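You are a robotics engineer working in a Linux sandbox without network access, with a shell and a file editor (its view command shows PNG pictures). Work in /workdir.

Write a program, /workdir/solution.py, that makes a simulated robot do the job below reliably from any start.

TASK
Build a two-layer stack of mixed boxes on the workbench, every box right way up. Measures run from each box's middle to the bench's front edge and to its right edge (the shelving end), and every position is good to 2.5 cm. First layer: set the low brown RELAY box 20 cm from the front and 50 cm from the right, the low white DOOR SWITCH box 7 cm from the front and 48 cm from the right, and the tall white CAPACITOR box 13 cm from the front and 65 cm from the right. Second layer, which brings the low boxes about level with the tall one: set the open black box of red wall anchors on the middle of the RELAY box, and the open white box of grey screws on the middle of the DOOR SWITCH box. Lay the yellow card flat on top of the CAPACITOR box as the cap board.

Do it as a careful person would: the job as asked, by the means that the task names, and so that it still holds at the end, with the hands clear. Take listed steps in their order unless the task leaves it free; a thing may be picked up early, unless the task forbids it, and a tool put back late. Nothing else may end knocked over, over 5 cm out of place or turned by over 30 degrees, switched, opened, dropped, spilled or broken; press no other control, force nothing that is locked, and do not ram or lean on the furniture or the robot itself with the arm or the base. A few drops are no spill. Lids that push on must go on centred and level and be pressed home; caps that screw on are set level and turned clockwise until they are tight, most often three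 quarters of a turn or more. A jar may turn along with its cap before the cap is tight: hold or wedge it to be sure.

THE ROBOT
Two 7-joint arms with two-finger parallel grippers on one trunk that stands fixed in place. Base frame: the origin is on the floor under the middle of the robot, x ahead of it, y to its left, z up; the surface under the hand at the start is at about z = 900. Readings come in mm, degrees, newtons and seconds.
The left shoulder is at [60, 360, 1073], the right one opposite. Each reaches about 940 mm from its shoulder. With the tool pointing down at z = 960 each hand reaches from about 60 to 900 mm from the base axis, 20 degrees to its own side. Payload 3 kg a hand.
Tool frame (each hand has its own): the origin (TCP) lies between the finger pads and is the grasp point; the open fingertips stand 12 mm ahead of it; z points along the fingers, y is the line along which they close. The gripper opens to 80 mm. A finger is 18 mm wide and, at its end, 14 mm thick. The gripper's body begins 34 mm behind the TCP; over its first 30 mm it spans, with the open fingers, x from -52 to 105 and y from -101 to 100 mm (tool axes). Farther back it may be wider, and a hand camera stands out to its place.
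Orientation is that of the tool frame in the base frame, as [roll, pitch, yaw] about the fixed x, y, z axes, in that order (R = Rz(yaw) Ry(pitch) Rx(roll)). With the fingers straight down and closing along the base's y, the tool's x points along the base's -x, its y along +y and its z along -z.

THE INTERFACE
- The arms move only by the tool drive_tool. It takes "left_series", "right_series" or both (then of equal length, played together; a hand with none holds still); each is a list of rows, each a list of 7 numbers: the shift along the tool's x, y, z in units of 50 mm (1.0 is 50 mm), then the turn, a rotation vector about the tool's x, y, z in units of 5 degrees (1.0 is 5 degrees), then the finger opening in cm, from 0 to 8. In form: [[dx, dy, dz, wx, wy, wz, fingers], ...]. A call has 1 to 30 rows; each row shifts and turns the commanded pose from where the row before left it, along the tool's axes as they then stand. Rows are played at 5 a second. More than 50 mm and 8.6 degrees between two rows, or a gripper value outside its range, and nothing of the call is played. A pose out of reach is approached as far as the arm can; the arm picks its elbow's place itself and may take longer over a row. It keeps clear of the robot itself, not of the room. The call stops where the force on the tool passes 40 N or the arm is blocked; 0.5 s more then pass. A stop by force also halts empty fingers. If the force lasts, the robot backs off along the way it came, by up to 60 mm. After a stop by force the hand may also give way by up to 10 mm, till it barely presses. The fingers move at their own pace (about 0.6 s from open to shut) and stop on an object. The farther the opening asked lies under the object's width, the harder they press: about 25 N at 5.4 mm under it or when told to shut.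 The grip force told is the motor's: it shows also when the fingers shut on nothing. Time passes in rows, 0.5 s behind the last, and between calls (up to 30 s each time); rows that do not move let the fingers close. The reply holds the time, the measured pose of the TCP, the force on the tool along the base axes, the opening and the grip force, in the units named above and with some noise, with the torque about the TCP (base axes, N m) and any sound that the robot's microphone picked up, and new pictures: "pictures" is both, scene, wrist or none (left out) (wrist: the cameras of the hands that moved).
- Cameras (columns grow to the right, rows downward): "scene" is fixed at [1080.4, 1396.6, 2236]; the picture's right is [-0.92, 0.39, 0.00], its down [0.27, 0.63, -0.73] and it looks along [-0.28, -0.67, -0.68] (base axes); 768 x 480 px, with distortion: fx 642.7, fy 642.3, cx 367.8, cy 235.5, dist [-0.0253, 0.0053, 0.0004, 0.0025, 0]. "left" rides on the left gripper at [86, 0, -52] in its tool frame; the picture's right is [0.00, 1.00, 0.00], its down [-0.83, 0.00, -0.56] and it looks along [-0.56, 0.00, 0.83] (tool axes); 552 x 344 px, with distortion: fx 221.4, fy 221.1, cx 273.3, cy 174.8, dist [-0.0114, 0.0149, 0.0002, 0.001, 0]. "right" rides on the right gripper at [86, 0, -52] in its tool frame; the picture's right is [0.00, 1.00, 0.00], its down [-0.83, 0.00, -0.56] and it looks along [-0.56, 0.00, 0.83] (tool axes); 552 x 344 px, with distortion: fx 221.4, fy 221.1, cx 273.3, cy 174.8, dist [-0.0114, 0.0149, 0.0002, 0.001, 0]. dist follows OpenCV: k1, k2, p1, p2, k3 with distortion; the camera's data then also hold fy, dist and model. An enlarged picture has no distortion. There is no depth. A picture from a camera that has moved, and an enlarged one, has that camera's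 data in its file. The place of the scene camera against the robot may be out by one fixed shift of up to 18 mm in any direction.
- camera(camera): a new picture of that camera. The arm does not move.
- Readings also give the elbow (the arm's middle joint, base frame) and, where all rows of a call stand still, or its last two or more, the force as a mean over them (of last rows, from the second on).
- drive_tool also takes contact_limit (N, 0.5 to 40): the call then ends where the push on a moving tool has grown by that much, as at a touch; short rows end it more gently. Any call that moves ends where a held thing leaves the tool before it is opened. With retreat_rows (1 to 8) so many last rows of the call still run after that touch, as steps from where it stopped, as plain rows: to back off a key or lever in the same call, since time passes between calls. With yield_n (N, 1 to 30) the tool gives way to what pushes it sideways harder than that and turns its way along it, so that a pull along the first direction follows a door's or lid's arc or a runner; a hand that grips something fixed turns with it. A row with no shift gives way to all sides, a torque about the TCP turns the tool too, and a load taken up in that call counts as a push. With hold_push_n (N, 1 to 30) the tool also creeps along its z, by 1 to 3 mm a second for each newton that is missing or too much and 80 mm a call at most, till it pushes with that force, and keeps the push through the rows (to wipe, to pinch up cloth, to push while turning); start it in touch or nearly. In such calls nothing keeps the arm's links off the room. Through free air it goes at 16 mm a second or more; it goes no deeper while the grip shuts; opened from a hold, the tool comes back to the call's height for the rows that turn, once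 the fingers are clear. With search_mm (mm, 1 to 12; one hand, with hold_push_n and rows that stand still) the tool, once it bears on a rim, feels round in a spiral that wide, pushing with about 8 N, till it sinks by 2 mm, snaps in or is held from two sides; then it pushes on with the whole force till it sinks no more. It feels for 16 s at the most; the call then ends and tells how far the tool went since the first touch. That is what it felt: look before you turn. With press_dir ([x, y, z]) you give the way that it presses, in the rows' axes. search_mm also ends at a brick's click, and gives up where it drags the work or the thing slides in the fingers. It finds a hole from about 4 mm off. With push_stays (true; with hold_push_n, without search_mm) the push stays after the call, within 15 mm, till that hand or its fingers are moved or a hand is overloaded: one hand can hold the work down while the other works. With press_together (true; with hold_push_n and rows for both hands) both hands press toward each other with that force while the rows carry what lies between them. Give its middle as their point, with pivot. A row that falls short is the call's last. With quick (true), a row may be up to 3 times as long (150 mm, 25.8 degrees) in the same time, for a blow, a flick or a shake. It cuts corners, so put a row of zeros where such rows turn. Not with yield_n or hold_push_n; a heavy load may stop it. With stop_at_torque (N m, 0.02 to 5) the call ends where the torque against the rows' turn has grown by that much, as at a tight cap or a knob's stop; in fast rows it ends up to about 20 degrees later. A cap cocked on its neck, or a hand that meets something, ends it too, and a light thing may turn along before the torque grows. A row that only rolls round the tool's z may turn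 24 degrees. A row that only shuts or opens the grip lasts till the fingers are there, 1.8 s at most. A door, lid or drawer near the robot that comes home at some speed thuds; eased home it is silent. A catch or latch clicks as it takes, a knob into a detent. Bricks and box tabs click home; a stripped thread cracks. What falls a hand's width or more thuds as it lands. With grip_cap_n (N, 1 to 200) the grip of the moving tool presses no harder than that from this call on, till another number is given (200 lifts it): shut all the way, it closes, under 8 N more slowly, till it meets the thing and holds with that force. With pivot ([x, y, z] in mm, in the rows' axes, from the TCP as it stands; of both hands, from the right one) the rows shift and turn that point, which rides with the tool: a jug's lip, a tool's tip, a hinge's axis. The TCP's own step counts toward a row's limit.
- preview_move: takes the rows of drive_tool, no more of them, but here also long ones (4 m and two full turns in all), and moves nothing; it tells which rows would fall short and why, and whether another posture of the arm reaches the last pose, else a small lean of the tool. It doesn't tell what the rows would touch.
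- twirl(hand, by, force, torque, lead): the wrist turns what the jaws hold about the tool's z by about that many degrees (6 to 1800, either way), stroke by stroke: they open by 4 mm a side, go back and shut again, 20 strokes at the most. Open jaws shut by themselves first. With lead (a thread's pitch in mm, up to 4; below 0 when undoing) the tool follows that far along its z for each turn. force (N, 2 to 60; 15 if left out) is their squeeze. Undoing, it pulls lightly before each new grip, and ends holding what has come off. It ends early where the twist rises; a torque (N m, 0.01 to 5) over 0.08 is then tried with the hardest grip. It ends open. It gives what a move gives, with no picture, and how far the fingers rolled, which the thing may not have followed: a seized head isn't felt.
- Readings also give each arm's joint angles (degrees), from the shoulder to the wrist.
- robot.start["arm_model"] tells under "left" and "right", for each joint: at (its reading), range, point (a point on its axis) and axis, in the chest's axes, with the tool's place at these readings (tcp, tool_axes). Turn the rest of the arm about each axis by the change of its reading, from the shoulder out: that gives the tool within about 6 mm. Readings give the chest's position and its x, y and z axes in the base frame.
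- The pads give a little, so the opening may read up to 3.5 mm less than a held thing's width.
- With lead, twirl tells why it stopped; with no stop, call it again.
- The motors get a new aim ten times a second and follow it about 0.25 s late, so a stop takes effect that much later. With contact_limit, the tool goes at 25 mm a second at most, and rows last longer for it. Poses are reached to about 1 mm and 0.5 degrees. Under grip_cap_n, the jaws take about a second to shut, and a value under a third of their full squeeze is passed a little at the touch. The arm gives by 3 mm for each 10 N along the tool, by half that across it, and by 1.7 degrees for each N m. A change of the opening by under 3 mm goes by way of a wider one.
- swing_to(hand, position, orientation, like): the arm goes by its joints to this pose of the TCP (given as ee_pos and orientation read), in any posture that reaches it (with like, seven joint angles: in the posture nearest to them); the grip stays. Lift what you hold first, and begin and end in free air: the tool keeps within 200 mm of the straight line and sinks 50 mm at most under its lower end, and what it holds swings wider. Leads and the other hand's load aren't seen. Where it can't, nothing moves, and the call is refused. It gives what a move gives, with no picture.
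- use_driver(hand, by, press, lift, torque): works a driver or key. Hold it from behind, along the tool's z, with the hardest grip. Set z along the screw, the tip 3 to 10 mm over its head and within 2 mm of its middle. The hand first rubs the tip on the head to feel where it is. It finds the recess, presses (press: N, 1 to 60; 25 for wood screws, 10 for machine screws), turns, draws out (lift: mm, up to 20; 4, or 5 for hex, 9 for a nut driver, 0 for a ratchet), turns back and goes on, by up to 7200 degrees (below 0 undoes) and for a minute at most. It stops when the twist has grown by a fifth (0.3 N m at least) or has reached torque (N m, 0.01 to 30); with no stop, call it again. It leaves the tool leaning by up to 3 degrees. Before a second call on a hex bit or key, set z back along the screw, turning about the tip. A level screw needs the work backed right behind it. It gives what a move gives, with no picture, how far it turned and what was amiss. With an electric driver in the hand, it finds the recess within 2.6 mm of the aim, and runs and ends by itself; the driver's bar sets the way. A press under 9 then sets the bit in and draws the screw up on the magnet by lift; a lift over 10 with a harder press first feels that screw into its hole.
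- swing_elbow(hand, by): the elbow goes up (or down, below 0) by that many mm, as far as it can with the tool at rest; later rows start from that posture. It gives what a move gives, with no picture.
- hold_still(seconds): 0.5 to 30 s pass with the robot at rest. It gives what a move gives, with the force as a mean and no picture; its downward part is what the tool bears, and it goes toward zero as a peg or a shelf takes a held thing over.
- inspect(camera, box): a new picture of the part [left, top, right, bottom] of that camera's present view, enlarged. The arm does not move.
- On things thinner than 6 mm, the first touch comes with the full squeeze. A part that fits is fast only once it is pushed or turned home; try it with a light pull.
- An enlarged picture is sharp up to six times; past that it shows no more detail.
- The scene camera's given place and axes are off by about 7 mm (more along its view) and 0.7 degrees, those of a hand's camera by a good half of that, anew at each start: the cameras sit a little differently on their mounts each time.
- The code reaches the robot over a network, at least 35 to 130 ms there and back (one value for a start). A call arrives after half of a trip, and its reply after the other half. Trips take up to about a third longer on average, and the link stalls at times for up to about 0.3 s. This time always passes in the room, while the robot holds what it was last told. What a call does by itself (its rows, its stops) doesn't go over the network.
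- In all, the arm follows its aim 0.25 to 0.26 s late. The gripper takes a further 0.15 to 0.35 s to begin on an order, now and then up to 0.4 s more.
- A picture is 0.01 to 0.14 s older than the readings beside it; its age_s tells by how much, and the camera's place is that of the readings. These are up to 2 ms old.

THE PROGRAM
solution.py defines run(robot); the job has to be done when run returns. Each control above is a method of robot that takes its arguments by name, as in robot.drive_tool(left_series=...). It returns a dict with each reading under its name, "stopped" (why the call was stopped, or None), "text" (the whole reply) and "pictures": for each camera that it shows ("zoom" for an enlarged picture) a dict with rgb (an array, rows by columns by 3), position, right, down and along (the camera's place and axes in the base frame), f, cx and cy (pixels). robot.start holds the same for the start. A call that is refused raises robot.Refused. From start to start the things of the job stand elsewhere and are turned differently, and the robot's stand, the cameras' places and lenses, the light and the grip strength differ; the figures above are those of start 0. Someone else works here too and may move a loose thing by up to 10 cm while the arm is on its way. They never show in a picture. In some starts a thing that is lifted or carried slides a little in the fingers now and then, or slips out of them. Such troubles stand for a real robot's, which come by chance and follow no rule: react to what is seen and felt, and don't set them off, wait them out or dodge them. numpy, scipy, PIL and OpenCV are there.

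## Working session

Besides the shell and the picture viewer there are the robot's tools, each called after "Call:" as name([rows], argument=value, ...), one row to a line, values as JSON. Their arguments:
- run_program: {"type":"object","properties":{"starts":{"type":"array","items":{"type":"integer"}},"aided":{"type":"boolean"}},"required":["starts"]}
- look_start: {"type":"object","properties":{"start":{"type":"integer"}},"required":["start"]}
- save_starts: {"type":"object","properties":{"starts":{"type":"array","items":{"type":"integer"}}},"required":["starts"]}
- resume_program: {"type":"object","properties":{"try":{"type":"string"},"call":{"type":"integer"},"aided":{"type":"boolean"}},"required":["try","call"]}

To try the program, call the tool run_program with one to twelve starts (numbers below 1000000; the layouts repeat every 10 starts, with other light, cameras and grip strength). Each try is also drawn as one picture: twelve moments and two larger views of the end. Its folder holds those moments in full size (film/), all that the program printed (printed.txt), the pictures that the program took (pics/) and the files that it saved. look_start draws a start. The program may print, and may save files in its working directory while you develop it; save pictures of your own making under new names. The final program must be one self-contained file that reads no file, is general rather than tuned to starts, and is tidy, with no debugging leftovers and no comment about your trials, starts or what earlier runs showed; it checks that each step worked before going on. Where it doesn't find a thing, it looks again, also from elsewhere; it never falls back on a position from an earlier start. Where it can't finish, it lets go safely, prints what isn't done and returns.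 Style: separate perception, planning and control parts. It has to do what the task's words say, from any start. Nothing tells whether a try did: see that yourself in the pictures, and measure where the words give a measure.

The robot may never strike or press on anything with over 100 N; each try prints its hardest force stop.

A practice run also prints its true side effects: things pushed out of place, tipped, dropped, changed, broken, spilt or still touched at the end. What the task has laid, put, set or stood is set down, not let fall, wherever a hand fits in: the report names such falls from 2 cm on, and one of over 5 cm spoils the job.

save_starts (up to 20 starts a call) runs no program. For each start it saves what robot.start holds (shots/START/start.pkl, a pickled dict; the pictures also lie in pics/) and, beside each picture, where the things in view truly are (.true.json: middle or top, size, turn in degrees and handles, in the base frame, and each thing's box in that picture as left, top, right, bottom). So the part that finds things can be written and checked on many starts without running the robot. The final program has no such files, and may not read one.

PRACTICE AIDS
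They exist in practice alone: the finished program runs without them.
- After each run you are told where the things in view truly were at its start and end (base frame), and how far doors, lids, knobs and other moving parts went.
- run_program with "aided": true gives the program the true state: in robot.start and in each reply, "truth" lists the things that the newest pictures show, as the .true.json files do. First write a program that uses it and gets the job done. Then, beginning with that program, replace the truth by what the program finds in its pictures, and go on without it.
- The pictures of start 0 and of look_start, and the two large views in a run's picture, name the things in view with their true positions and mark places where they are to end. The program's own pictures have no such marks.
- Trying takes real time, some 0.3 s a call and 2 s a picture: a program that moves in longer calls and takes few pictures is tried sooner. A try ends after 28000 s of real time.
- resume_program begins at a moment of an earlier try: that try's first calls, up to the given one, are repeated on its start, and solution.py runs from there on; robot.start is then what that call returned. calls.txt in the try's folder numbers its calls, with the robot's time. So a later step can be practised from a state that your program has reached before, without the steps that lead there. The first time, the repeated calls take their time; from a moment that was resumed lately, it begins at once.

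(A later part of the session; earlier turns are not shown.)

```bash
        """From the travel height to a hover straight above a pose."""
        hover = at_height(pose, hover_z)
        return [overhead(hand, hover, self.bench.z + TRAVEL_HEIGHT), hover]

    # Sliding the closed boxes.

    def slides(self, name, goal):
        """Yields first legs of routes that bring a box to the goal, the best first."""
        box = self.scene.things[name]
        for margin in (9.0, 3.0):
            for route in self.routes(box, goal):
                legs = list(zip([box] + route, route))
                if all(self.is_open(name, a, b) for a, b in legs) and \
                        all(any(self.leg_slides(name, a, b, margin)) for a, b in legs[1:]):
                    yield from itertools.islice(self.leg_slides(name, *legs[0], margin), 4)

    def routes(self, box, goal):
        """The straight way, then ways round one corner, then round two."""
        if abs(goal.yaw - box.yaw) > 45:
            yield [replace(box, yaw=box.yaw + math.copysign(40, goal.yaw - box.yaw))]
            return
        yield [goal]
        ahead, aside = goal.to_local(box.foot)[:2]
        vias = [[(ahead, 0)], [(0, aside)]]
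        for detour in (30, -30, 60, -60, 100, -100):
            vias += [[(detour, aside), (detour, 0)], [(ahead, detour), (0, detour)]]
        for via in vias:
            route = [box]
            for place in [goal.at(goal.to_base([*point, 0])) for point in via] + [goal]:
                if place.apart(route[-1]) > 5:
                    route.append(place)
            if len(route) > 1:
                yield route[1:]

    def is_open(self, name, start, end):
        """Whether a box can slide this way, on the bench and touching nothing new."""
        others = [b for b in self.obstacles(name) if b.z < start.top and b.top > start.z]
        least = [min(2.0, start.gap(block) - 1.0) for block in others]
        return self.bench.measures(end.foot)[0] > 45 and all(
            stage.gap(block) >= room
            for stage in stages(start, end, 10) for block, room in zip(others, least))

    def leg_slides(self, name, start, end, margin):
        yield from self.squeezes(name, start, end, margin)
        yield from self.pushes(name, start, end, margin)

    def squeezes(self, name, start, end, margin):
        """Ways to slide a box between both hands."""
        left = 90 + wrap(start.yaw - 90, 90)
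        for grip in self.grips(start):
            found = [list(itertools.islice(
                self.contacts(name, hand, side, start, end, grip, (20, 28, 12, 36, 0), margin), 3))
                for hand, side in zip(HANDS, (left, left + 180))]
            for a, b in itertools.product(*found):
                if self.hands_fit(a.start, b.start, grip[0]):
                    yield Slide(name, start, end, grip[0], [a, b])
                    break

    def pushes(self, name, start, end, margin):
        """Ways to push a box straight ahead of one hand."""
        way = end.foot - start.foot
        behind = math.degrees(math.atan2(-way[1], -way[0]))
        side = behind + wrap(start.yaw - behind, 90)
        if start.apart(end) < 4 or abs(end.yaw - start.yaw) > 20 or \
                start.apart(end) * abs(math.sin(math.radians(side - behind))) > 6 + start.apart(end) / 10:
            return
        touch = start.foot + 60 * heading(side)
        for grip in self.grips(start, pushing=True):
            for hand in sorted(HANDS, key=lambda h: np.linalg.norm(touch - SHOULDERS[h])):
                leans = (10, 20, 0, 30, -12, -22)
                for contact in self.contacts(name, hand, side, start, end, grip, leans, margin):
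                    yield Slide(name, start, end, grip[0], [contact])
                    break

    @staticmethod
    def grips(box, pushing=False):
        """Opening, offset along the side, height of the fingertips and pitch; the best first."""
        top = box.size[2]
        best = min(top - 18, 65 if pushing else 85)
        heights = {best, top - 12, top - 25, max(best - 20, CLUTTER_HEIGHT + 8)}
        offsets = (0,) if pushing else (0, -15, 15, -30, 30, -42, 42)
        return sorted(itertools.product((70, 40, 16), offsets, heights, (0, 10, 20, 32)),
                      key=lambda g: (70 - g[0]) / 2 + abs(g[1]) + abs(g[2] - best) / 2 + g[3])

    def contacts(self, name, hand, side, start, end, grip, leans, margin):
        """Yields ways for a hand to bear on the side of a box that faces a heading."""
        opening, offset, height, pitch = grip
        across = abs(wrap(side - start.yaw, 180)) > 45
        depth, length = start.size[1::-1] if across else start.size[:2]
        if abs(offset) + opening / 2 + 18 > length / 2:
            return
        outward, along = heading(side), heading(side + 90)
        along = along * math.copysign(1, along @ (start.foot - SHOULDERS[hand]))
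        fingers = [finger_points(opening, 1), finger_points(opening, -1)]
        for camera_side, lean in itertools.product((180, 0), leans):
            axes = (turn(np.cross(along, UP), pitch) @ turn(np.cross(UP, outward), lean)
                    @ turn(UP, side + camera_side) @ FINGERS_DOWN)
            z = height - FINGERTIP * axes[2, 2]
            turned = [points @ axes.T + z * UP for points in fingers]
            tips = [points[:, 2].min() for points in turned]
            if max(tips) > start.size[2] - 9 or min(tips) < CLUTTER_HEIGHT:
                continue
            bearing = np.vstack(turned)
            bearing = bearing[bearing[:, 2] < start.size[2]]
            out = depth / 2 - (bearing @ outward).min() - 1.0
            aside = offset - FINGERTIP * axes[:, 2] @ along
            first = pose_of(hand, start.foot + out * outward + aside * along + z * UP, axes)
            last = carried(first, start, end)
            before = shifted(first, STAND_OFF * outward)
            after = shifted(last, 8 * heading(side + end.yaw - start.yaw))
            way_in = self.way_in(hand, before, before[2] + start.size[2] - min(tips) + 35)
            way = [*way_in, before, first, last, after, shifted(after, 90 * UP)]
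            if all(in_reach(hand, pose) for pose in way[:-1]) and \
                    (HAND_BODY @ axes[2]).min() + z > CLUTTER_HEIGHT and \
                    self.is_clear(HAND_BODY, [first], [start], margin) and \
                    self.is_clear(hand_points(opening), way, self.obstacles(name), margin) and \
                    self.is_clear(hand_points(opening), way[:3], self.riders(name), margin):
                yield Contact(hand, side, way_in, first, last)

    def riders(self, name):
        """The thing itself and what lies on it."""
        standing = self.obstacles(name)
        return [block for block in self.scene.things.values() if block not in standing]

    @staticmethod
    def hands_fit(left, right, opening):
        a, b = (hand_points(opening)[::2] @ axes_of(p).T + p[:3] for p in (left, right))
        return np.linalg.norm(wrist_of(left) - wrist_of(right)) > 250 and \
            np.linalg.norm(a[:, None] - b[None], axis=2).min() > 40

    # Carrying the open boxes and the card.

    def transfers(self, name, goal):
        """Yields ways to grip a thing across its width and set it down at the goal."""
        thing = self.scene.things[name]
        flat = name == CARD
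        options = itertools.product(
            HANDS, (0, 180), (0, 6, -6) if flat else (0, 10, -10, 20, -20, 30, -30),
            (0, 10, -10, 20, -20), (0, 180, -180, 90, -90))
        ranked = []
        for hand, flip, lean, offset, twist in options:
            axes = turn(heading(thing.yaw + 90), lean) @ turn(UP, thing.yaw + flip) @ FINGERS_DOWN
            drop = -(finger_points(0, 1) @ axes[2]).min()
            height = drop if flat else drop + thing.size[2] - 24
            pick = pose_of(hand, thing.to_base([offset, 0, height]), axes)
            end = replace(goal, yaw=goal.yaw + twist)
            place = carried(pick, thing, end)
            if in_reach(hand, pick) and in_reach(hand, place):
                cost = (abs(lean) + 1.5 * abs(offset) + (30 if twist % 180 else 0)
                        + (abs(pick[3]) + abs(place[3]) + abs(place[3] - pick[3])) / 30
                        + np.linalg.norm(pick[:3] - SHOULDERS[hand]) / 10)
                ranked.append((cost, hand, pick, place, end))
        ranked.sort(key=lambda option: option[0])
        points, obstacles = hand_points(FULL_OPENING), self.obstacles(name)
        for margin in (9.0, 3.0, 0.0):
            for _, hand, pick, place, end in ranked:
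                way_in = self.way_in(hand, pick, pick[2] + (45 if flat else 65))
                around = [b for b in obstacles if b.top > thing.z + 5]
                beside = [b for b in obstacles if b.top > end.z + 5]
                if in_reach(hand, way_in[1]) and \
                        self.is_clear(points, [*way_in, pick], around, margin) and \
                        self.is_clear(HAND_BODY, [pick], [thing], margin) and \
                        self.is_clear(points, [shifted(place, 80 * UP), place], beside, margin) and \
                        all(end.gap(block) > margin for block in beside):
                    carry = self.carry(name, hand, pick, end, margin)
                    if carry:
                        yield Transfer(name, hand, way_in, pick, carry, place)

    def carry(self, name, hand, pick, end, margin):
        """Tool poses for the lowest clear way from the lift to just above the goal."""
        thing = self.scene.things[name]
        obstacles = self.obstacles(name)
        for z in max(thing.z, end.z) + np.array([22, 45, 70, 95, 120]):
            way = [replace(thing, z=z), replace(end, z=z)]
            poses = [carried(pick, thing, block) for block in way]
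            if all(in_reach(hand, pose) for pose in poses) and \
                    all(stage.clearance(block) > 1.5 * margin for block in obstacles
                        for stage in stages(*way, 12)[1:]) and \
                    self.is_clear(hand_points(FULL_OPENING), poses, obstacles, margin):
                return poses + [carried(pick, thing, replace(end, z=end.z + 22))]
        return None

EOF
cat > 40_control.py <<'EOF'

# ======================================================================================
# Control
# ======================================================================================

PARKED = {"left": np.array([430.0, 400, 1230, 0, 0, 12]),
          "right": np.array([430.0, -330, 1230, 0, 0, 12])}
SQUEEZE = 13.0
SQUEEZE_GIVE = 0.42  # mm that an arm gives per N of squeeze


class Arms:
    """Drives the two tools from pose to pose and keeps the newest readings."""

    def __init__(self, robot):
        self.robot = robot
        self.reading = robot.start
        self.aim = {hand: self.pose(hand) for hand in HANDS}
        self.opening = {hand: FULL_OPENING for hand in HANDS}

    def pose(self, hand):
        axes = Rotation.from_euler("xyz", self.reading[hand + "_orientation"], degrees=True)
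        return pose_of(hand, self.reading[hand + "_ee_pos"], axes.as_matrix())

    def force(self, hand):
        return np.array(self.reading[hand + "_force"])

    def width(self, hand):
        return self.reading[hand + "_width"]

    def rows(self, hand, poses):
        """The rows that lead from the first of the poses through the others."""
        rows = []
        for a, b in zip(poses, poses[1:]):
            back = axes_of(a).T
            twist = Rotation.from_matrix(back @ axes_of(b)).as_rotvec(degrees=True)
            rows.append([*(back @ (b - a)[:3] / 50), *(twist / 5), self.opening[hand] / 10])
        return np.array(rows).tolist()

    def can_follow(self, ways):
        """Asks the robot whether its hands could follow these lists of poses together."""
        series = {}
        for hand, way in ways.items():
            poses = [self.aim[hand]]
            for index, pose in enumerate(way):
                poses += list(np.linspace(poses[-1], pose, 5 if index == 0 else 3)[1:])
            series[hand + "_series"] = self.rows(hand, poses)
        try:
            reply = self.robot.preview_move(**series)
        except self.robot.Refused:
            return False
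        return "fall short" not in reply["text"]

    def drive(self, targets, speed=200.0, touch=None):
        """Moves hands together in straight lines. Returns why they stopped early, or None."""
        changes = [pose - self.aim[hand] for hand, pose in targets.items()]
        count = 1 + int(max(max(5 * np.linalg.norm(change[:3]) / speed,
                                (abs(change[3]) + np.linalg.norm(change[4:])) / min(8, speed / 20))
                            for change in changes))
        ways = {hand: np.linspace(self.aim[hand], pose, count + 1) for hand, pose in targets.items()}
        guard = {} if touch is None else {"contact_limit": touch}
        for first in range(0, count, 30):
            parts = {hand: way[first:first + 31] for hand, way in ways.items()}
            self.reading = self.robot.drive_tool(
                **{hand + "_series": self.rows(hand, part) for hand, part in parts.items()}, **guard)
            stopped = self.reading["stopped"]
            for hand, part in parts.items():
                self.aim[hand] = self.pose(hand) if stopped else part[-1]
            if stopped:
                return stopped
        return None

    def move(self, targets, speed=200.0, touch=None):
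        """A move that is meant to touch nothing and to arrive."""
        stopped = self.drive(targets, speed, touch)
        if stopped:
            raise Trouble(stopped)
        for hand, pose in targets.items():
            if np.linalg.norm((self.pose(hand) - pose)[:3]) > 8:
                self.aim[hand] = self.pose(hand)
                raise Trouble(f"the {hand} hand fell short of its aim")

    def settle(self, hand, pose):
        """Moves to a pose nearby and works off what is left of the error."""
        self.move({hand: pose}, 100)
        for _ in range(3):
            error = pose - self.pose(hand)
            if np.linalg.norm(error[:2]) < 0.5 and abs(error[3]) < 0.4:
                break
            self.move({hand: self.aim[hand] + error * [0.8, 0.8, 0, 0.8, 0, 0]})
        return self.aim[hand] - pose

    def grip(self, hand, opening):
        self.opening[hand] = opening
        self.reading = self.robot.drive_tool(
            **{hand + "_series": self.rows(hand, [self.aim[hand]] * 4)})

    def pause(self, seconds=0.5):
        self.reading = self.robot.hold_still(seconds=seconds)

    def rise(self, z):
        """Takes the hands that are lower up to z."""
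        low = {hand: at_height(aim, z) for hand, aim in self.aim.items() if aim[2] < z - 5}
        if not low:
            return
        first = {hand: at_height(pose, min(z, self.aim[hand][2] + 70)) for hand, pose in low.items()}
        if not all(in_reach(hand, pose) for hand, pose in low.items()):
            self.drive(first, 150)
        self.drive({hand: overhead(hand, pose, z) for hand, pose in low.items()}, 150)


class Handler:
    """Carries out planned moves, and checks by touch and sight that they work."""

    def __init__(self, arms, eyes):
        self.arms = arms
        self.eyes = eyes

    def approach(self, ways_in):
        """Brings hands to their hovers, with an idle hand out of the way."""
        self.arms.move({**PARKED, **{hand: way[0] for hand, way in ways_in.items()}})
        self.arms.move({hand: way[1] for hand, way in ways_in.items()}, 150)

    def confirm(self, name, hands, expected, within):
        """Looks from close by whether a thing is still where the plan has it."""
        seen = self.eyes.close_look(name, hands)
        if seen is None or seen.apart(expected) > within or \
                abs(wrap(seen.yaw - expected.yaw, 180)) > 6:
            raise Trouble(f"the {name} is no longer where it was")
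        return replace(seen, yaw=expected.yaw + wrap(seen.yaw - expected.yaw, 180))

    def slide(self, plan):
        arms = self.arms
        contacts = {contact.hand: contact for contact in plan.contacts}
        twist = plan.end.yaw - plan.start.yaw

        def starts(gap):
            return {h: shifted(c.start, gap * heading(c.outward)) for h, c in contacts.items()}

        arms.opening.update({hand: plan.opening for hand in contacts})
        self.approach({hand: contact.way_in for hand, contact in contacts.items()})
        self.confirm(plan.name, contacts, plan.start, 10)
        arms.move(starts(STAND_OFF), touch=5)
        try:
            slack = self.clamp(plan, starts) if len(contacts) == 2 else 0.0
            for part in np.linspace(0, 1, 2 + int(abs(twist) / 8))[1:]:
                stage = plan.start.towards(plan.end, part)
                stopped = arms.drive({hand: carried(pose, plan.start, stage)
                                      for hand, pose in starts(slack).items()}, touch=18)
                if stopped:
                    raise Trouble(f"the {plan.name} met something on its way")
        finally:
            back = {hand: heading(c.outward + twist) for hand, c in contacts.items()}
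            arms.drive({hand: shifted(arms.aim[hand], back[hand] * (
                8 + SQUEEZE_GIVE * max(0, arms.force(hand) @ back[hand]))) for hand in contacts}, 40)

    def clamp(self, plan, starts):
        """Closes both hands on a box. Returns how far each now aims outside its side."""
        arms = self.arms
        outward = {contact.hand: heading(contact.outward) for contact in plan.contacts}
        slack = -2.0
        for _ in range(5):
            arms.drive(starts(slack), 25)
            arms.pause()
            squeeze = np.mean([arms.force(hand) @ outward[hand] for hand in HANDS])
            if abs(squeeze - SQUEEZE) < 3:
                return slack
            slack -= np.clip(SQUEEZE_GIVE * (SQUEEZE - squeeze), -4, 4)
            if not -14 < slack < 6:
                break
        raise Trouble(f"the {plan.name} is not squarely between the hands")

    def transfer(self, plan, thing):
        arms, hand = self.arms, plan.hand
        arms.opening[hand] = FULL_OPENING
        self.approach({hand: plan.way_in})
        seen = self.confirm(plan.name, [hand], thing, 12)
        pick = carried(plan.pick, thing, replace(seen, z=thing.z))
        self.take(plan.name, hand, pick)
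        try:
            arms.move({hand: at_height(pick, plan.carry[0][2])}, 80)
            for pose in plan.carry[1:]:
                self.check_hold(plan.name, hand)
                if np.linalg.norm(pose - arms.aim[hand]) > 1:
                    arms.move({hand: pose}, 120)
            self.check_hold(plan.name, hand)
            self.set_down(hand, plan.place[2])
        except Trouble:
            if self.holds(plan.name, hand):
                self.put_back(hand, pick, plan.carry[0][2])
            raise
        finally:
            arms.grip(hand, FULL_OPENING)
            arms.drive({hand: shifted(arms.aim[hand], 45 * UP)}, 80)

    def take(self, name, hand, pick):
        """Lowers the open fingers round a thing and closes them on it."""
        arms = self.arms
        flat = name == CARD
        bias = arms.settle(hand, shifted(pick, (12 if flat else 36) * UP))
        if flat:
            if not arms.drive({hand: shifted(pick + bias, -8 * UP)}, 15, touch=3):
                raise Trouble("the fingers did not find the bench beside the card")
        else:
            arms.move({hand: pick + bias}, touch=4)
        arms.grip(hand, SIZES[name][1] - (8 if flat else 16))
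        if not self.holds(name, hand):
            arms.grip(hand, FULL_OPENING)
            raise Trouble(f"the fingers missed the {name}")

    def holds(self, name, hand):
        return self.arms.width(hand) > self.arms.opening[hand] + 2.5

    def check_hold(self, name, hand):
        if not self.holds(name, hand):
            raise Trouble(f"the {name} slipped out of the fingers")

    def set_down(self, hand, z):
        """Lowers a held thing until it stands; one that hangs askew is pressed level."""
        arms = self.arms
        for touch in (4, 9):
            if not arms.drive({hand: at_height(arms.aim[hand], z - 10)}, 20, touch):
                raise Trouble("nothing was there to set it down on")
            if arms.pose(hand)[2] < z + 2.5:
                break

    def put_back(self, hand, pick, carry_z):
        """Returns a held thing to where it was taken from, if the way is still free."""
        arms = self.arms
        for pose in (at_height(arms.aim[hand], carry_z), at_height(pick, carry_z)):
            arms.drive({hand: pose}, 80)
        arms.drive({hand: at_height(arms.aim[hand], pick[2] - 10)}, 20, touch=4)

EOF
cat > 50_job.py <<'EOF'

# ======================================================================================
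# The order of work
# ======================================================================================

AIM_WITHIN = 11.0
TRIES_PER_THING = 7


def error_of(name, scene):
    """How far a thing is from where the task wants it; infinite if it isn't on its support."""
    if name not in scene.things or SECOND_LAYER.get(name, name) not in scene.things:
        return math.inf
    thing, goal = scene.things[name], goal_of(name, scene)
    if name in FIRST_LAYER:
        goal = goal.at(scene.bench.point(*FIRST_LAYER[name][:2]))
    return thing.apart(goal) if abs(thing.z - goal.z) < 5 else math.inf


def needs_work(name, scene):
    error = error_of(name, scene)
    if name in FIRST_LAYER and error < math.inf:
        return error > AIM_WITHIN or abs(goal_of(name, scene).yaw - scene.things[name].yaw) > 6
    return error > AIM_WITHIN


class Builder:
    def __init__(self, robot):
        self.arms = Arms(robot)
        self.eyes = Eyes(robot, self.arms)
        self.handler = Handler(self.arms, self.eyes)
        self.tries = dict.fromkeys(SIZES, 0)

    def build(self):
        """Works until all is in place or nothing more can be done. Returns the last scene."""
        scene = self.eyes.survey()
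        while True:
            name = next((n for n in SIZES if needs_work(n, scene) and self.tries[n] < TRIES_PER_THING), None)
            if name is None:
                return scene
            self.tries[name] += 1
            try:
                self.work_on(name, scene)
            except Trouble as trouble:
                print(f"{name}: {trouble}")
            self.arms.rise(scene.bench.z + TRAVEL_HEIGHT)
            scene = self.eyes.survey()

    def work_on(self, name, scene):
        planner = Planner(scene)
        goal = goal_of(name, scene)
        if name in FIRST_LAYER:
            for plan in itertools.islice(planner.slides(name, goal), 12):
                if self.arms.can_follow({c.hand: [*c.way_in, c.start, c.end] for c in plan.contacts}):
                    return self.handler.slide(plan)
        else:
            for plan in itertools.islice(planner.transfers(name, goal), 12):
                if self.arms.can_follow({plan.hand: [*plan.way_in, plan.pick, *plan.carry, plan.place]}):
                    return self.handler.transfer(plan, scene.things[name])
        raise Trouble("no way found")


def run(robot):
    builder = Builder(robot)
    scene = builder.build()
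    print({name: round(error_of(name, scene), 1) for name in SIZES})
EOF
cd ..; cat > truth_eyes.py <<'EOF'

SURVEY = (
    {"left": [520, 400, 1230, 0, 0, 12], "right": [520, -330, 1230, 0, 0, 12]},
    {"left": [660, 260, 1220, -90, -12, 0], "right": [660, -200, 1220, 90, 12, 0]},
)
def from_truth(truth):
    things={};bench=None
    for o in truth:
        if o['name']=='workbench front': bench=Bench(o['top'][0]-130,o['top'][1]-690,900.,0.)
        n={'box of wall anchors':ANCHORS,'box of wood screws':SCREWS,'index card':CARD}.get(o['name'])
        if o['name']=='parts box': n={150:RELAY,190:DOOR_SWITCH,165:CAPACITOR}.get(round(o['size'][0]))
        if n: things[n]=Block(o['centre'][0],o['centre'][1],o['foot_top_z'][0],o['yaw'],SIZES[n])
    return Scene(bench,things)
class Eyes:
    def __init__(s,robot,arms):
        s.robot=robot;s.arms=arms;s.scene=from_truth(robot.start['truth']);s.flip=False
    def snap(s,hands):
        for h in hands:
            r=s.robot.camera(camera=h); s.scene.things.update(from_truth(r['truth']).things)
    def survey(s):
        for st in SURVEY[::-1]:
            s.arms.opening.update(left=80,right=80)
            s.arms.move({h:np.array(p,float) for h,p in st.items()}); s.snap(HANDS)
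        return Scene(s.scene.bench,dict(s.scene.things))
    def close_look(s,name,hands):
        s.snap(hands); return s.scene.things[name]
EOF
cat > shim.py <<'EOF'

import pickle as _pk, time as _time, traceback as _tb
_log=open('log.txt','w')
def print(*a):
    _log.write('>> '+' '.join(map(str,a))+'\n'); _log.flush()
class _Spy:
    def __init__(s,robot):
        s._r=robot;s.start=robot.start;s.Refused=robot.Refused;s.n=0;s.last=robot.start;s.rec=[];s.seen={}
    def __getattr__(s,name):
        def call(**kw):
            r=getattr(s._r,name)(**kw);s.n+=1
            if 'left_ee_pos' in r: s.last=r
            line=f"{s.n} {name} t={s.last['clock']} "
            if name=='drive_tool':
                for h in HANDS:
                    if h+'_series' in kw: line+=f"{h[0]}[{len(kw[h+'_series'])}] {r[h+'_ee_pos']} {r[h+'_orientation']} F{r[h+'_force']} w{r[h+'_width']} "
                line+=f"lim={kw.get('contact_limit','')} "+(r['stopped'] or '')[:110]
            if name=='hold_still': line+=f"{r['left_force']} {r['right_force']}"
            if name=='preview_move': line+=r['text'][:200]
            line+=''.join(' SOUND '+l for l in r['text'].split('\n') if 'sound' in l.lower() or 'heard' in l.lower())
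            _log.write(line.replace(', ',',')+'\n')
            for o in r.get('truth') or []:
                if o['name'] in('parts box','box of wall anchors','box of wood screws','index card','steel parts dish'):
                    k=o['name']+str(o['size'][0]);v=(o['centre'],o['yaw'],o['tilt'])
                    if k not in s.seen or np.abs(np.subtract(s.seen[k][0],v[0])).max()>2 or abs(s.seen[k][1]-v[1])>2 or abs(s.seen[k][2]-v[2])>2:
                        _log.write(f"   TRUE {k} {v}\n");s.seen[k]=v
            _log.flush()
            for c,p in (r.get('pictures') or {}).items():
                s.rec.append(dict(n=s.n,cam=c,pic={k:(v if k!='rgb' else cv2.imencode('.png',v)[1]) for k,v in p.items()},truth=r.get('truth'),
                    read={k:v for k,v in s.last.items() if k.endswith(('ee_pos','orientation','width','angles'))}))
            return r
        return call
_run=run
def run(robot):
    spy=_Spy(robot);t0=_time.time();c0=_time.process_time()
    try:
        if '_before' in globals(): _before(spy)
        _run(spy)
    except Exception:
        print(_tb.format_exc()); raise
    finally:
        print('real',round(_time.time()-t0),'cpu',round(_time.process_time()-c0)); _pk.dump(spy.rec,open('rec.pkl','wb'))
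EOF
cat > build.sh <<'EOF'
#!/bin/bash
# build.sh truth|dev|final [extra]
cd /workdir/dev
case $1 in
truth) cat parts/00* parts/10* parts/30* parts/40* truth_eyes.py parts/50* shim.py $2 > ../solution.py;;
dev) cat parts/*.py shim.py $2 > ../solution.py;;
final) cat parts/*.py > ../solution.py;;
esac
cat parts/*.py > /workdir/dev/sol.py
EOF
chmod +x build.sh; ./build.sh truth; cat parts/00* parts/10* parts/30* parts/40* truth_eyes.py parts/50* > tsol.py
cat > plan_test.py <<'EOF'
from tsol import *
import json,time
np.set_printoptions(precision=0,suppress=True)
for i in range(10):
    sc=from_truth(json.load(open(f'/workdir/shots/{i}/pics/000_scene.true.json'))['things'])
    for n in SIZES:
        t=time.time();pl=Planner(sc);g=goal_of(n,sc)
        if n in FIRST_LAYER:
            p=next(pl.slides(n,g),None)
            d=p and (p.opening,[(c.hand[0],c.start[2:]) for c in p.contacts],p.end==g)
        else:
            p=next(pl.transfers(n,g),None)
            d=p and (p.hand,p.pick[2:],p.place[2:],p.carry[0][2].round())
            if p: g=replace(g,yaw=sc.things[n].yaw+p.place[3]-p.pick[3])
        if i in(0,4,7,8) or not p or time.time()-t>1: print(i,n[:12],round(time.time()-t,2),str(d).replace('array','').replace(' ',''))
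        sc.things[n]=g
EOF
python3 plan_test.py
```

```text
0 RELAY box 0.1 (70,[('l',([963.,-90.,-28.,0.])),('r',([964.,90.,12.,-0.]))],True)
0 DOOR SWITCH  0.09 (70,[('l',([954.,-90.,-12.,0.])),('r',([953.,90.,20.,-0.]))],True)
0 CAPACITOR bo 0.07 (70,[('l',([996.,-90.,-20.,0.])),('r',([996.,90.,20.,-0.]))],True)
0 box of wall  0.26 ('left',([941.,0.,-0.,-10.]),([1011.,-90.,-10.,-0.]),np.float64(1081.0))
0 box of screw 0.26 ('right',([940.,0.,0.,-0.]),([1000.,90.,0.,0.]),np.float64(1095.0))
0 yellow card 0.11 ('left',([912.,1.,0.,-0.]),([1022.,0.,0.,0.]),np.float64(1044.0))
1 RELAY box 1.1 (40,[('l',([964.,-90.,0.,-0.])),('r',([963.,90.,28.,-0.]))],True)
4 RELAY box 0.07 (70,[('l',([963.,-90.,-20.,0.])),('r',([963.,90.,20.,-0.]))],True)
4 DOOR SWITCH  0.1 (70,[('l',([954.,-90.,-12.,0.])),('r',([953.,90.,20.,-0.]))],True)
4 CAPACITOR bo 0.08 (70,[('l',([996.,-90.,-20.,0.])),('r',([996.,90.,20.,-0.]))],True)
4 box of wall  0.52 ('left',([941.,0.,-0.,-10.]),([1011.,-90.,-10.,-0.]),np.float64(1056.0))
4 box of screw 0.28 ('right',([940.,0.,0.,-0.]),([1000.,90.,0.,0.]),np.float64(1095.0))
4 yellow card 0.12 ('left',([912.,-52.,0.,-0.]),([1022.,0.,0.,0.]),np.float64(1044.0))
7 RELAY box 0.08 (70,[('l',([963.,-90.,-20.,0.])),('r',([964.,90.,12.,-0.]))],True)
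7 DOOR SWITCH  0.09 (70,[('l',([954.,-90.,-12.,0.])),('r',([953.,90.,20.,-0.]))],True)
7 CAPACITOR bo 0.08 (70,[('l',([996.,-90.,-20.,0.])),('r',([996.,90.,20.,-0.]))],True)
7 box of wall  0.37 ('left',([942.,0.,-0.,-20.]),([1012.,0.,-0.,-20.]),np.float64(1082.0))
7 box of screw 0.27 ('right',([940.,0.,0.,-0.]),([1000.,90.,0.,0.]),np.float64(1095.0))
7 yellow card 0.12 ('left',([912.,-94.,0.,-0.]),([1022.,0.,0.,0.]),np.float64(1044.0))
8 RELAY box 2.0 (40,[('l',([969.,-92.,-20.,-10.])),('r',([969.,92.,20.,-10.]))],True)
8 DOOR SWITCH  0.09 (70,[('l',([954.,-90.,-12.,0.])),('r',([953.,90.,20.,-0.]))],True)
8 CAPACITOR bo 0.08 (70,[('l',([996.,-90.,-20.,0.])),('r',([996.,90.,20.,-0.]))],True)
8 box of wall  0.44 ('left',([942.,-180.,-0.,-20.]),([1012.,-180.,-0.,-20.]),np.float64(1057.0))
8 box of screw 0.26 ('right',([940.,0.,0.,-0.]),([1000.,90.,0.,0.]),np.float64(1095.0))
8 yellow card 0.11 ('left',([912.,-80.,0.,-0.]),([1022.,-0.,0.,0.]),np.float64(1044.0))
```

Call:
run_program(starts=[0,1,2,3,4,5,6,7,8,9], aided=true)

```text
start 0: the program ran to its end; ended at 224 s after 167 calls; force stops 0; side effects: none; picture: runs/005_start0/film.png
truly, at the start (base frame, mm): parts box middle [800.0, -50.0, 935.0], turned -90.0 degrees; workbench front top [570.0, 150.0, 900.0], turned -90.0 degrees; parts box middle [510.0, -230.0, 930.0], turned -90.0 degrees; parts box middle [586.0, 256.0, 955.0], turned 0.0 degrees; box of wall anchors middle [820.0, 234.0, 926.0], turned 0.0 degrees; box of wood screws middle [703.0, -254.0, 926.0], turned 0.0 degrees; index card middle [587.0, 463.0, 901.0], turned 1.0 degrees; case screw middle [765.0, -405.0, 921.0], turned -90.0 degrees; case screw middle [765.0, -421.0, 921.0], turned -90.0 degrees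; case screw middle [785.0, -413.0, 921.0], turned -90.0 degrees; steel parts dish middle [775.0, -420.0, 915.0], turned -90.0 degrees; case screw middle [785.0, -429.0, 921.0], turned -90.0 degrees
truly, at the end (base frame, mm): parts box middle [800.0, -50.0, 935.0], turned -90.0 degrees; workbench front top [570.0, 150.0, 900.0], turned -90.0 degrees; parts box middle [508.0, -61.0, 930.0], turned -90.0 degrees; parts box middle [571.0, 113.0, 955.0], turned 0.0 degrees; box of wall anchors middle [820.0, 234.0, 926.0], turned 0.0 degrees; box of wood screws middle [509.0, -61.0, 986.0], turned 90.0 degrees; index card middle [569.0, 113.0, 1011.0], turned 0.0 degrees; parts box middle [570.0, -700.0, 1078.0], turned -177.0 degrees; steel parts dish middle [775.0, -420.0, 915.0], turned -90.0 degrees; parts box middle [600.0, -680.0, 1455.0], turned 177.0 degrees
truly, parts that move: power dial turns from 0 (shut) to 120 (open) degrees: 120 at the start, 120 to 120 on the way, 120 at the end; time dial turns from 0 (shut) to 300 (open) degrees: 0 at the start, 0 to 0 on the way, 0 at the end; start button slides from 0 (shut) to 2 (open) mm: -0 at the start, -0 to -0 on the way, -0 at the end; stop button slides from 0 (shut) to 2 (open) mm: -0 at the start, -0 to -0 on the way, -0 at the end; microwave door turns from 0 (shut) to 112 (open) degrees: 0 at the start, 0 to 0 on the way, 0 at the end; third roller wheel turns from 0 (shut) to 360 (open) degrees: -0.1 at the start, -0.1 to -0.1 on the way, -0.1 at the end

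start 1: the program ran to its end; ended at 288 s after 201 calls; force stops 0; side effects: none; picture: runs/005_start1/film.png
truly, at the start (base frame, mm): parts box middle [754.0, -89.0, 935.0], turned -90.0 degrees; workbench front top [570.0, 100.0, 900.0], turned -90.0 degrees; parts box middle [510.0, -280.0, 930.0], turned -90.0 degrees; parts box middle [569.0, 181.0, 955.0], turned 0.0 degrees; box of wall anchors middle [744.0, 203.0, 926.0], turned 0.0 degrees; box of wood screws middle [747.0, -357.0, 926.0], turned 0.0 degrees; index card middle [544.0, 415.0, 901.0], turned -170.0 degrees; case screw middle [765.0, -455.0, 921.0], turned -90.0 degrees; case screw middle [765.0, -471.0, 921.0], turned -90.0 degrees; case screw middle [785.0, -463.0, 921.0], turned -90.0 degrees; steel parts dish middle [775.0, -470.0, 915.0], turned -90.0 degrees; case screw middle [785.0, -479.0, 921.0], turned -90.0 degrees; power dial middle [924.0, 246.0, 1098.0], turned to 120.0 degrees (shut 0.0, open 120.0)
truly, at the end (base frame, mm): parts box middle [643.0, -91.0, 935.0], turned -90.0 degrees; workbench front top [570.0, 100.0, 900.0], turned -90.0 degrees; parts box middle [508.0, -111.0, 930.0], turned -90.0 degrees; parts box middle [569.0, 63.0, 955.0], turned 0.0 degrees; box of wall anchors middle [645.0, -91.0, 995.0], turned -90.0 degrees; box of wood screws middle [509.0, -111.0, 986.0], turned 90.0 degrees; index card middle [568.0, 63.0, 1011.0], turned -180.0 degrees; case screw middle [765.0, -455.0, 921.0], turned -90.0 degrees; case screw middle [765.0, -471.0, 921.0], turned -90.0 degrees; case screw middle [785.0, -463.0, 921.0], turned -90.0 degrees; steel parts dish middle [775.0, -470.0, 915.0], turned -90.0 degrees; case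 screw middle [785.0, -479.0, 921.0], turned -90.0 degrees
truly, parts that move: power dial turns from 0 (shut) to 120 (open) degrees: 120 at the start, 120 to 120 on the way, 120 at the end; time dial turns from 0 (shut) to 300 (open) degrees: 0 at the start, 0 to 0 on the way, 0 at the end; stop button slides from 0 (shut) to 2 (open) mm: -0 at the start, -0 to -0 on the way, -0 at the end; start button slides from 0 (shut) to 2 (open) mm: -0 at the start, -0 to -0 on the way, -0 at the end; microwave door turns from 0 (shut) to 112 (open) degrees: 0 at the start, 0 to 0 on the way, 0 at the end; third roller wheel turns from 0 (shut) to 360 (open) degrees: -0.1 at the start, -0.1 to -0.1 on the way, -0.1 at the end

start 2: the program ran to its end; ended at 300 s after 216 calls; force stops 0; side effects: none; picture: runs/005_start2/film.png
truly, at the start (base frame, mm): parts box middle [800.0, -100.0, 935.0], turned -90.0 degrees; workbench front top [570.0, 100.0, 900.0], turned -90.0 degrees; parts box middle [510.0, -280.0, 930.0], turned -90.0 degrees; parts box middle [554.0, 221.0, 955.0], turned 0.0 degrees; box of wall anchors middle [740.0, 168.0, 926.0], turned 0.0 degrees; box of wood screws middle [699.0, -317.0, 926.0], turned 0.0 degrees; index card middle [511.0, 476.0, 901.0], turned -12.0 degrees; power dial middle [924.0, 246.0, 1098.0], turned to 120.0 degrees (shut 0.0, open 120.0); time dial middle [924.0, 246.0, 1018.0], turned to 0.0 degrees (shut 0.0, open 300.0); steel parts dish middle [775.0, -470.0, 915.0], turned -90.0 degrees; stop button middle [929.0, 268.0, 954.0], slid to -0.0 (shut 0.0, open 2.0); start button middle [929.0, 224.0, 954.0], slid to -0.0 (shut 0.0, open 2.0)
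truly, at the end (base frame, mm): parts box middle [643.0, -90.0, 935.0], turned -90.0 degrees; workbench front top [570.0, 100.0, 900.0], turned -90.0 degrees; parts box middle [508.0, -110.0, 930.0], turned -90.0 degrees; parts box middle [569.0, 64.0, 955.0], turned 0.0 degrees; box of wall anchors middle [644.0, -90.0, 995.0], turned -90.0 degrees; box of wood screws middle [509.0, -110.0, 986.0], turned 90.0 degrees; index card middle [567.0, 63.0, 1011.0], turned 0.0 degrees; steel parts dish middle [775.0, -470.0, 915.0], turned -90.0 degrees
truly, parts that move: power dial turns from 0 (shut) to 120 (open) degrees: 120 at the start, 120 to 120 on the way, 120 at the end; time dial turns from 0 (shut) to 300 (open) degrees: 0 at the start, 0 to 0 on the way, 0 at the end; stop button slides from 0 (shut) to 2 (open) mm: -0 at the start, -0 to -0 on the way, -0 at the end; start button slides from 0 (shut) to 2 (open) mm: -0 at the start, -0 to -0 on the way, -0 at the end; microwave door turns from 0 (shut) to 112 (open) degrees: 0 at the start, 0 to 0 on the way, 0 at the end; third roller wheel turns from 0 (shut) to 360 (open) degrees: -0.1 at the start, -0.1 to -0.1 on the way, -0.1 at the end

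start 3: the program ran to its end; ended at 273 s after 204 calls; force stops 0; side effects: job card was dropped, not set down; index card was let fall 13 cm into its place; picture: runs/005_start3/film.png
truly, at the start (base frame, mm): parts box middle [800.0, -50.0, 935.0], turned -90.0 degrees; workbench front top [570.0, 150.0, 900.0], turned -90.0 degrees; parts box middle [496.0, -250.0, 930.0], turned -90.0 degrees; parts box middle [555.0, 280.0, 955.0], turned 0.0 degrees; box of wall anchors middle [675.0, 462.0, 926.0], turned 0.0 degrees; box of wood screws middle [720.0, -280.0, 926.0], turned 0.0 degrees; index card middle [583.0, 623.0, 901.0], turned 115.0 degrees; power dial middle [924.0, 296.0, 1098.0], turned to 120.0 degrees (shut 0.0, open 120.0); time dial middle [924.0, 296.0, 1018.0], turned to 0.0 degrees (shut 0.0, open 300.0); start button middle [929.0, 274.0, 954.0], slid to -0.0 (shut 0.0, open 2.0); stop button middle [929.0, 318.0, 954.0], slid to -0.0 (shut 0.0, open 2.0); crumpled foil wrapper middle [902.0, 200.0, 911.0]; tape scrap middle [926.0, 318.0, 901.0], its own corners [[925.0, 336.0, 900.0], [917.0, 302.0, 900.0], [926.0, 300.0, 900.0], [934.0, 334.0, 900.0]], 100% lying open
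truly, at the end (base frame, mm): parts box middle [800.0, -50.0, 935.0], turned -90.0 degrees; workbench front top [570.0, 150.0, 900.0], turned -90.0 degrees; parts box middle [510.0, -59.0, 930.0], turned -90.0 degrees; parts box middle [566.0, 113.0, 955.0], turned 0.0 degrees; box of wall anchors middle [675.0, 462.0, 926.0], turned 0.0 degrees; box of wood screws middle [510.0, -61.0, 986.0], turned 90.0 degrees; index card middle [562.0, 395.0, 901.0], turned 142.0 degrees; parts box middle [570.0, -700.0, 1078.0], turned -177.0 degrees; case screw middle [765.0, -405.0, 921.0], turned -90.0 degrees; case screw middle [765.0, -421.0, 921.0], turned -90.0 degrees; case screw middle [785.0, -413.0, 921.0], turned -90.0 degrees; steel parts dish middle [775.0, -420.0, 915.0], turned -90.0 degrees; case screw middle [785.0, -429.0, 921.0], turned -90.0 degrees; power dial middle [924.0, 296.0, 1098.0], turned to 120.0 degrees (shut 0.0, open 120.0)
truly, parts that move: power dial turns from 0 (shut) to 120 (open) degrees: 120 at the start, 120 to 120 on the way, 120 at the end; time dial turns from 0 (shut) to 300 (open) degrees: 0 at the start, 0 to 0 on the way, 0 at the end; start button slides from 0 (shut) to 2 (open) mm: -0 at the start, -0 to -0 on the way, -0 at the end; stop button slides from 0 (shut) to 2 (open) mm: -0 at the start, -0 to -0 on the way, -0 at the end; third roller wheel turns from 0 (shut) to 360 (open) degrees: -0.1 at the start, -0.1 to -0.1 on the way, -0.1 at the end; microwave door turns from 0 (shut) to 112 (open) degrees: 0 at the start, 0 to 0 on the way, 0 at the end

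start 4: the program ran to its end; ended at 194 s after 134 calls; force stops 0; side effects: none; picture: runs/005_start4/film.png
truly, at the start (base frame, mm): parts box middle [770.0, -94.0, 935.0], turned -90.0 degrees; workbench front top [620.0, 100.0, 900.0], turned -90.0 degrees; parts box middle [548.0, -291.0, 930.0], turned -90.0 degrees; parts box middle [606.0, 274.0, 955.0], turned 0.0 degrees; box of wall anchors middle [863.0, 308.0, 926.0], turned 0.0 degrees; box of wood screws middle [781.0, -351.0, 926.0], turned 0.0 degrees; index card middle [640.0, 615.0, 901.0], turned 128.0 degrees
truly, at the end (base frame, mm): parts box middle [694.0, -91.0, 935.0], turned -90.0 degrees; workbench front top [620.0, 100.0, 900.0], turned -90.0 degrees; parts box middle [558.0, -112.0, 930.0], turned -90.0 degrees; parts box middle [618.0, 63.0, 955.0], turned 0.0 degrees; box of wall anchors middle [694.0, -91.0, 995.0], turned -90.0 degrees; box of wood screws middle [558.0, -114.0, 986.0], turned 90.0 degrees; index card middle [617.0, 62.0, 1011.0], turned 180.0 degrees; case screw middle [815.0, -455.0, 921.0], turned -90.0 degrees
truly, parts that move: power dial turns from 0 (shut) to 120 (open) degrees: 120 at the start, 120 to 120 on the way, 120 at the end; time dial turns from 0 (shut) to 300 (open) degrees: 0 at the start, 0 to 0 on the way, 0 at the end; stop button slides from 0 (shut) to 2 (open) mm: -0 at the start, -0 to -0 on the way, -0 at the end; start button slides from 0 (shut) to 2 (open) mm: -0 at the start, -0 to -0 on the way, -0 at the end; microwave door turns from 0 (shut) to 112 (open) degrees: 0 at the start, 0 to 0 on the way, 0 at the end; third roller wheel turns from 0 (shut) to 360 (open) degrees: -0.1 at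 the start, -0.1 to -0.1 on the way, -0.1 at the end

start 5: the program ran to its end; ended at 266 s after 204 calls; force stops 0; side effects: none; picture: runs/005_start5/film.png
truly, at the start (base frame, mm): parts box middle [800.0, -100.0, 935.0], turned -90.0 degrees; workbench front top [570.0, 100.0, 900.0], turned -90.0 degrees; parts box middle [510.0, -280.0, 930.0], turned -90.0 degrees; parts box middle [570.0, 200.0, 955.0], turned 0.0 degrees; box of wall anchors middle [703.0, 407.0, 926.0], turned 0.0 degrees; box of wood screws middle [694.0, -359.0, 926.0], turned 0.0 degrees; index card middle [520.0, 496.0, 901.0], turned 8.0 degrees; power dial middle [924.0, 246.0, 1098.0], turned to 120.0 degrees (shut 0.0, open 120.0); case screw middle [765.0, -455.0, 921.0], turned -90.0 degrees; case screw middle [765.0, -471.0, 921.0], turned -90.0 degrees; case screw middle [785.0, -463.0, 921.0], turned -90.0 degrees; steel parts dish middle [775.0, -470.0, 915.0], turned -90.0 degrees; case screw middle [785.0, -479.0, 921.0], turned -90.0 degrees; time dial middle [924.0, 246.0, 1018.0], turned to 0.0 degrees (shut 0.0, open 300.0)
truly, at the end (base frame, mm): parts box middle [800.0, -100.0, 935.0], turned -90.0 degrees; workbench front top [570.0, 100.0, 900.0], turned -90.0 degrees; parts box middle [509.0, -111.0, 930.0], turned -90.0 degrees; parts box middle [569.0, 63.0, 955.0], turned 0.0 degrees; box of wall anchors middle [801.0, -99.0, 995.0], turned 0.0 degrees; box of wood screws middle [510.0, -111.0, 986.0], turned 89.0 degrees; index card middle [569.0, 62.0, 1011.0], turned 0.0 degrees; steel parts dish middle [775.0, -470.0, 915.0], turned -90.0 degrees; parts box middle [570.0, -750.0, 1078.0], turned -177.0 degrees
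truly, parts that move: power dial turns from 0 (shut) to 120 (open) degrees: 120 at the start, 120 to 120 on the way, 120 at the end; time dial turns from 0 (shut) to 300 (open) degrees: 0 at the start, 0 to 0 on the way, 0 at the end; stop button slides from 0 (shut) to 2 (open) mm: -0 at the start, -0 to -0 on the way, -0 at the end; start button slides from 0 (shut) to 2 (open) mm: -0 at the start, -0 to -0 on the way, -0 at the end; microwave door turns from 0 (shut) to 112 (open) degrees: 0 at the start, 0 to 0 on the way, 0 at the end; third roller wheel turns from 0 (shut) to 360 (open) degrees: -0.1 at the start, -0.1 to -0.1 on the way, -0.1 at the end

start 6: the program ran to its end; ended at 281 s after 209 calls; force stops 0; side effects: none; picture: runs/005_start6/film.png
truly, at the start (base frame, mm): parts box middle [800.0, -50.0, 935.0], turned -90.0 degrees; workbench front top [570.0, 150.0, 900.0], turned -90.0 degrees; parts box middle [492.0, -184.0, 930.0], turned -90.0 degrees; parts box middle [570.0, 292.0, 955.0], turned 0.0 degrees; box of wall anchors middle [795.0, 219.0, 926.0], turned 0.0 degrees; box of wood screws middle [695.0, -266.0, 926.0], turned 0.0 degrees; index card middle [669.0, 539.0, 901.0], turned 69.0 degrees; power dial middle [924.0, 296.0, 1098.0], turned to 120.0 degrees (shut 0.0, open 120.0); time dial middle [924.0, 296.0, 1018.0], turned to 0.0 degrees (shut 0.0, open 300.0)
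truly, at the end (base frame, mm): parts box middle [800.0, -50.0, 935.0], turned -90.0 degrees; workbench front top [570.0, 150.0, 900.0], turned -90.0 degrees; parts box middle [508.0, -62.0, 930.0], turned -90.0 degrees; parts box middle [569.0, 113.0, 955.0], turned 0.0 degrees; box of wall anchors middle [795.0, 219.0, 926.0], turned 0.0 degrees; box of wood screws middle [508.0, -60.0, 986.0], turned 90.0 degrees; index card middle [568.0, 112.0, 1011.0], turned 0.0 degrees; parts box middle [570.0, -700.0, 1078.0], turned -177.0 degrees; case screw middle [765.0, -405.0, 921.0], turned -90.0 degrees; case screw middle [765.0, -421.0, 921.0], turned -90.0 degrees; case screw middle [785.0, -413.0, 921.0], turned -90.0 degrees; steel parts dish middle [775.0, -420.0, 915.0], turned -90.0 degrees; case screw middle [785.0, -429.0, 921.0], turned -90.0 degrees; power dial middle [924.0, 296.0, 1098.0], turned to 120.0 degrees (shut 0.0, open 120.0)
truly, parts that move: power dial turns from 0 (shut) to 120 (open) degrees: 120 at the start, 120 to 120 on the way, 120 at the end; time dial turns from 0 (shut) to 300 (open) degrees: 0 at the start, 0 to 0 on the way, 0 at the end; start button slides from 0 (shut) to 2 (open) mm: -0 at the start, -0 to -0 on the way, -0 at the end; stop button slides from 0 (shut) to 2 (open) mm: -0 at the start, -0 to -0 on the way, -0 at the end; third roller wheel turns from 0 (shut) to 360 (open) degrees: -0.1 at the start, -0.1 to -0.1 on the way, -0.1 at the end; microwave door turns from 0 (shut) to 112 (open) degrees: 0 at the start, 0 to 0 on the way, 0 at the end

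start 7: the program ran to its end; ended at 284 s after 202 calls; force stops 0; side effects: none; picture: runs/005_start7/film.png
truly, at the start (base frame, mm): parts box middle [755.0, -40.0, 935.0], turned -90.0 degrees; workbench front top [570.0, 150.0, 900.0], turned -90.0 degrees; parts box middle [510.0, -230.0, 930.0], turned -90.0 degrees; parts box middle [579.0, 339.0, 955.0], turned 0.0 degrees; box of wall anchors middle [810.0, 385.0, 926.0], turned 0.0 degrees; box of wood screws middle [698.0, -286.0, 926.0], turned 0.0 degrees; index card middle [676.0, 515.0, 901.0], turned 86.0 degrees; steel parts dish middle [775.0, -420.0, 915.0], turned -90.0 degrees
truly, at the end (base frame, mm): parts box middle [755.0, -40.0, 935.0], turned -90.0 degrees; workbench front top [570.0, 150.0, 900.0], turned -90.0 degrees; parts box middle [510.0, -62.0, 930.0], turned -90.0 degrees; parts box middle [571.0, 114.0, 955.0], turned 0.0 degrees; box of wall anchors middle [810.0, 385.0, 926.0], turned 0.0 degrees; box of wood screws middle [512.0, -60.0, 986.0], turned 90.0 degrees; index card middle [571.0, 114.0, 1011.0], turned -180.0 degrees; parts box middle [570.0, -700.0, 1078.0], turned -177.0 degrees; steel parts dish middle [775.0, -420.0, 915.0], turned -90.0 degrees; parts box middle [600.0, -680.0, 1455.0], turned 177.0 degrees; power dial middle [924.0, 296.0, 1098.0], turned to 120.0 degrees (shut 0.0, open 120.0)
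truly, parts that move: power dial turns from 0 (shut) to 120 (open) degrees: 120 at the start, 120 to 120 on the way, 120 at the end; time dial turns from 0 (shut) to 300 (open) degrees: 0 at the start, 0 to 0 on the way, 0 at the end; start button slides from 0 (shut) to 2 (open) mm: -0 at the start, -0 to -0 on the way, -0 at the end; stop button slides from 0 (shut) to 2 (open) mm: -0 at the start, -0 to -0 on the way, -0 at the end; microwave door turns from 0 (shut) to 112 (open) degrees: 0 at the start, 0 to 0 on the way, 0 at the end; third roller wheel turns from 0 (shut) to 360 (open) degrees: -0.1 at the start, -0.1 to -0.1 on the way, -0.1 at the end

start 8: the program ran to its end; ended at 352 s after 251 calls; force stops 0; side effects: none; picture: runs/005_start8/film.png
truly, at the start (base frame, mm): parts box middle [803.0, -142.0, 935.0], turned -90.0 degrees; workbench front top [620.0, 50.0, 900.0], turned -90.0 degrees; parts box middle [560.0, -330.0, 930.0], turned -90.0 degrees; parts box middle [631.0, 206.0, 955.0], turned 0.0 degrees; box of wall anchors middle [795.0, 83.0, 926.0], turned 0.0 degrees; box of wood screws middle [755.0, -403.0, 926.0], turned 0.0 degrees; index card middle [574.0, 399.0, 901.0], turned 100.0 degrees; power dial middle [974.0, 196.0, 1098.0], turned to 120.0 degrees (shut 0.0, open 120.0)
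truly, at the end (base frame, mm): parts box middle [697.0, -141.0, 935.0], turned -90.0 degrees; workbench front top [620.0, 50.0, 900.0], turned -90.0 degrees; parts box middle [559.0, -160.0, 930.0], turned -90.0 degrees; parts box middle [622.0, 13.0, 955.0], turned 0.0 degrees; box of wall anchors middle [699.0, -143.0, 995.0], turned 0.0 degrees; box of wood screws middle [561.0, -161.0, 986.0], turned 90.0 degrees; index card middle [621.0, 13.0, 1011.0], turned 180.0 degrees
truly, parts that move: power dial turns from 0 (shut) to 120 (open) degrees: 120 at the start, 120 to 120 on the way, 120 at the end; time dial turns from 0 (shut) to 300 (open) degrees: 0 at the start, 0 to 0 on the way, 0 at the end; microwave door turns from 0 (shut) to 112 (open) degrees: 0 at the start, 0 to 0 on the way, 0 at the end; stop button slides from 0 (shut) to 2 (open) mm: -0 at the start, -0 to -0 on the way, -0 at the end; start button slides from 0 (shut) to 2 (open) mm: -0 at the start, -0 to -0 on the way, -0 at the end; third roller wheel turns from 0 (shut) to 360 (open) degrees: -0.1 at the start, -0.1 to -0.1 on the way, -0.1 at the end

start 9: the program ran to its end; ended at 194 s after 130 calls; force stops 0; side effects: none; picture: runs/005_start9/film.png
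truly, at the start (base frame, mm): parts box middle [808.0, -153.0, 935.0], turned -90.0 degrees; workbench front top [620.0, 50.0, 900.0], turned -90.0 degrees; parts box middle [556.0, -322.0, 930.0], turned -90.0 degrees; parts box middle [634.0, 209.0, 955.0], turned 0.0 degrees; box of wall anchors middle [824.0, 291.0, 926.0], turned 0.0 degrees; box of wood screws middle [758.0, -394.0, 926.0], turned 0.0 degrees; index card middle [689.0, 486.0, 901.0], turned -175.0 degrees; case screw middle [815.0, -505.0, 921.0], turned -90.0 degrees; case screw middle [815.0, -521.0, 921.0], turned -90.0 degrees; case screw middle [835.0, -513.0, 921.0], turned -90.0 degrees; steel parts dish middle [825.0, -520.0, 915.0], turned -90.0 degrees; power dial middle [974.0, 196.0, 1098.0], turned to 120.0 degrees (shut 0.0, open 120.0); case screw middle [835.0, -529.0, 921.0], turned -90.0 degrees; time dial middle [974.0, 196.0, 1018.0], turned to 0.0 degrees (shut 0.0, open 300.0)
truly, at the end (base frame, mm): parts box middle [694.0, -140.0, 935.0], turned -89.0 degrees; workbench front top [620.0, 50.0, 900.0], turned -90.0 degrees; parts box middle [558.0, -161.0, 930.0], turned -90.0 degrees; parts box middle [623.0, 13.0, 955.0], turned 0.0 degrees; box of wall anchors middle [696.0, -140.0, 995.0], turned 1.0 degrees; box of wood screws middle [558.0, -162.0, 986.0], turned 90.0 degrees; index card middle [623.0, 13.0, 1011.0], turned 180.0 degrees
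truly, parts that move: power dial turns from 0 (shut) to 120 (open) degrees: 120 at the start, 120 to 120 on the way, 120 at the end; time dial turns from 0 (shut) to 300 (open) degrees: 0 at the start, 0 to 0 on the way, 0 at the end; microwave door turns from 0 (shut) to 112 (open) degrees: 0 at the start, 0 to 0 on the way, 0 at the end; stop button slides from 0 (shut) to 2 (open) mm: -0 at the start, -0 to -0 on the way, -0 at the end; start button slides from 0 (shut) to 2 (open) mm: -0 at the start, -0 to -0 on the way, -0 at the end; third roller wheel turns from 0 (shut) to 360 (open) degrees: -0.1 at the start, -0.1 to -0.1 on the way, -0.1 at the end
```

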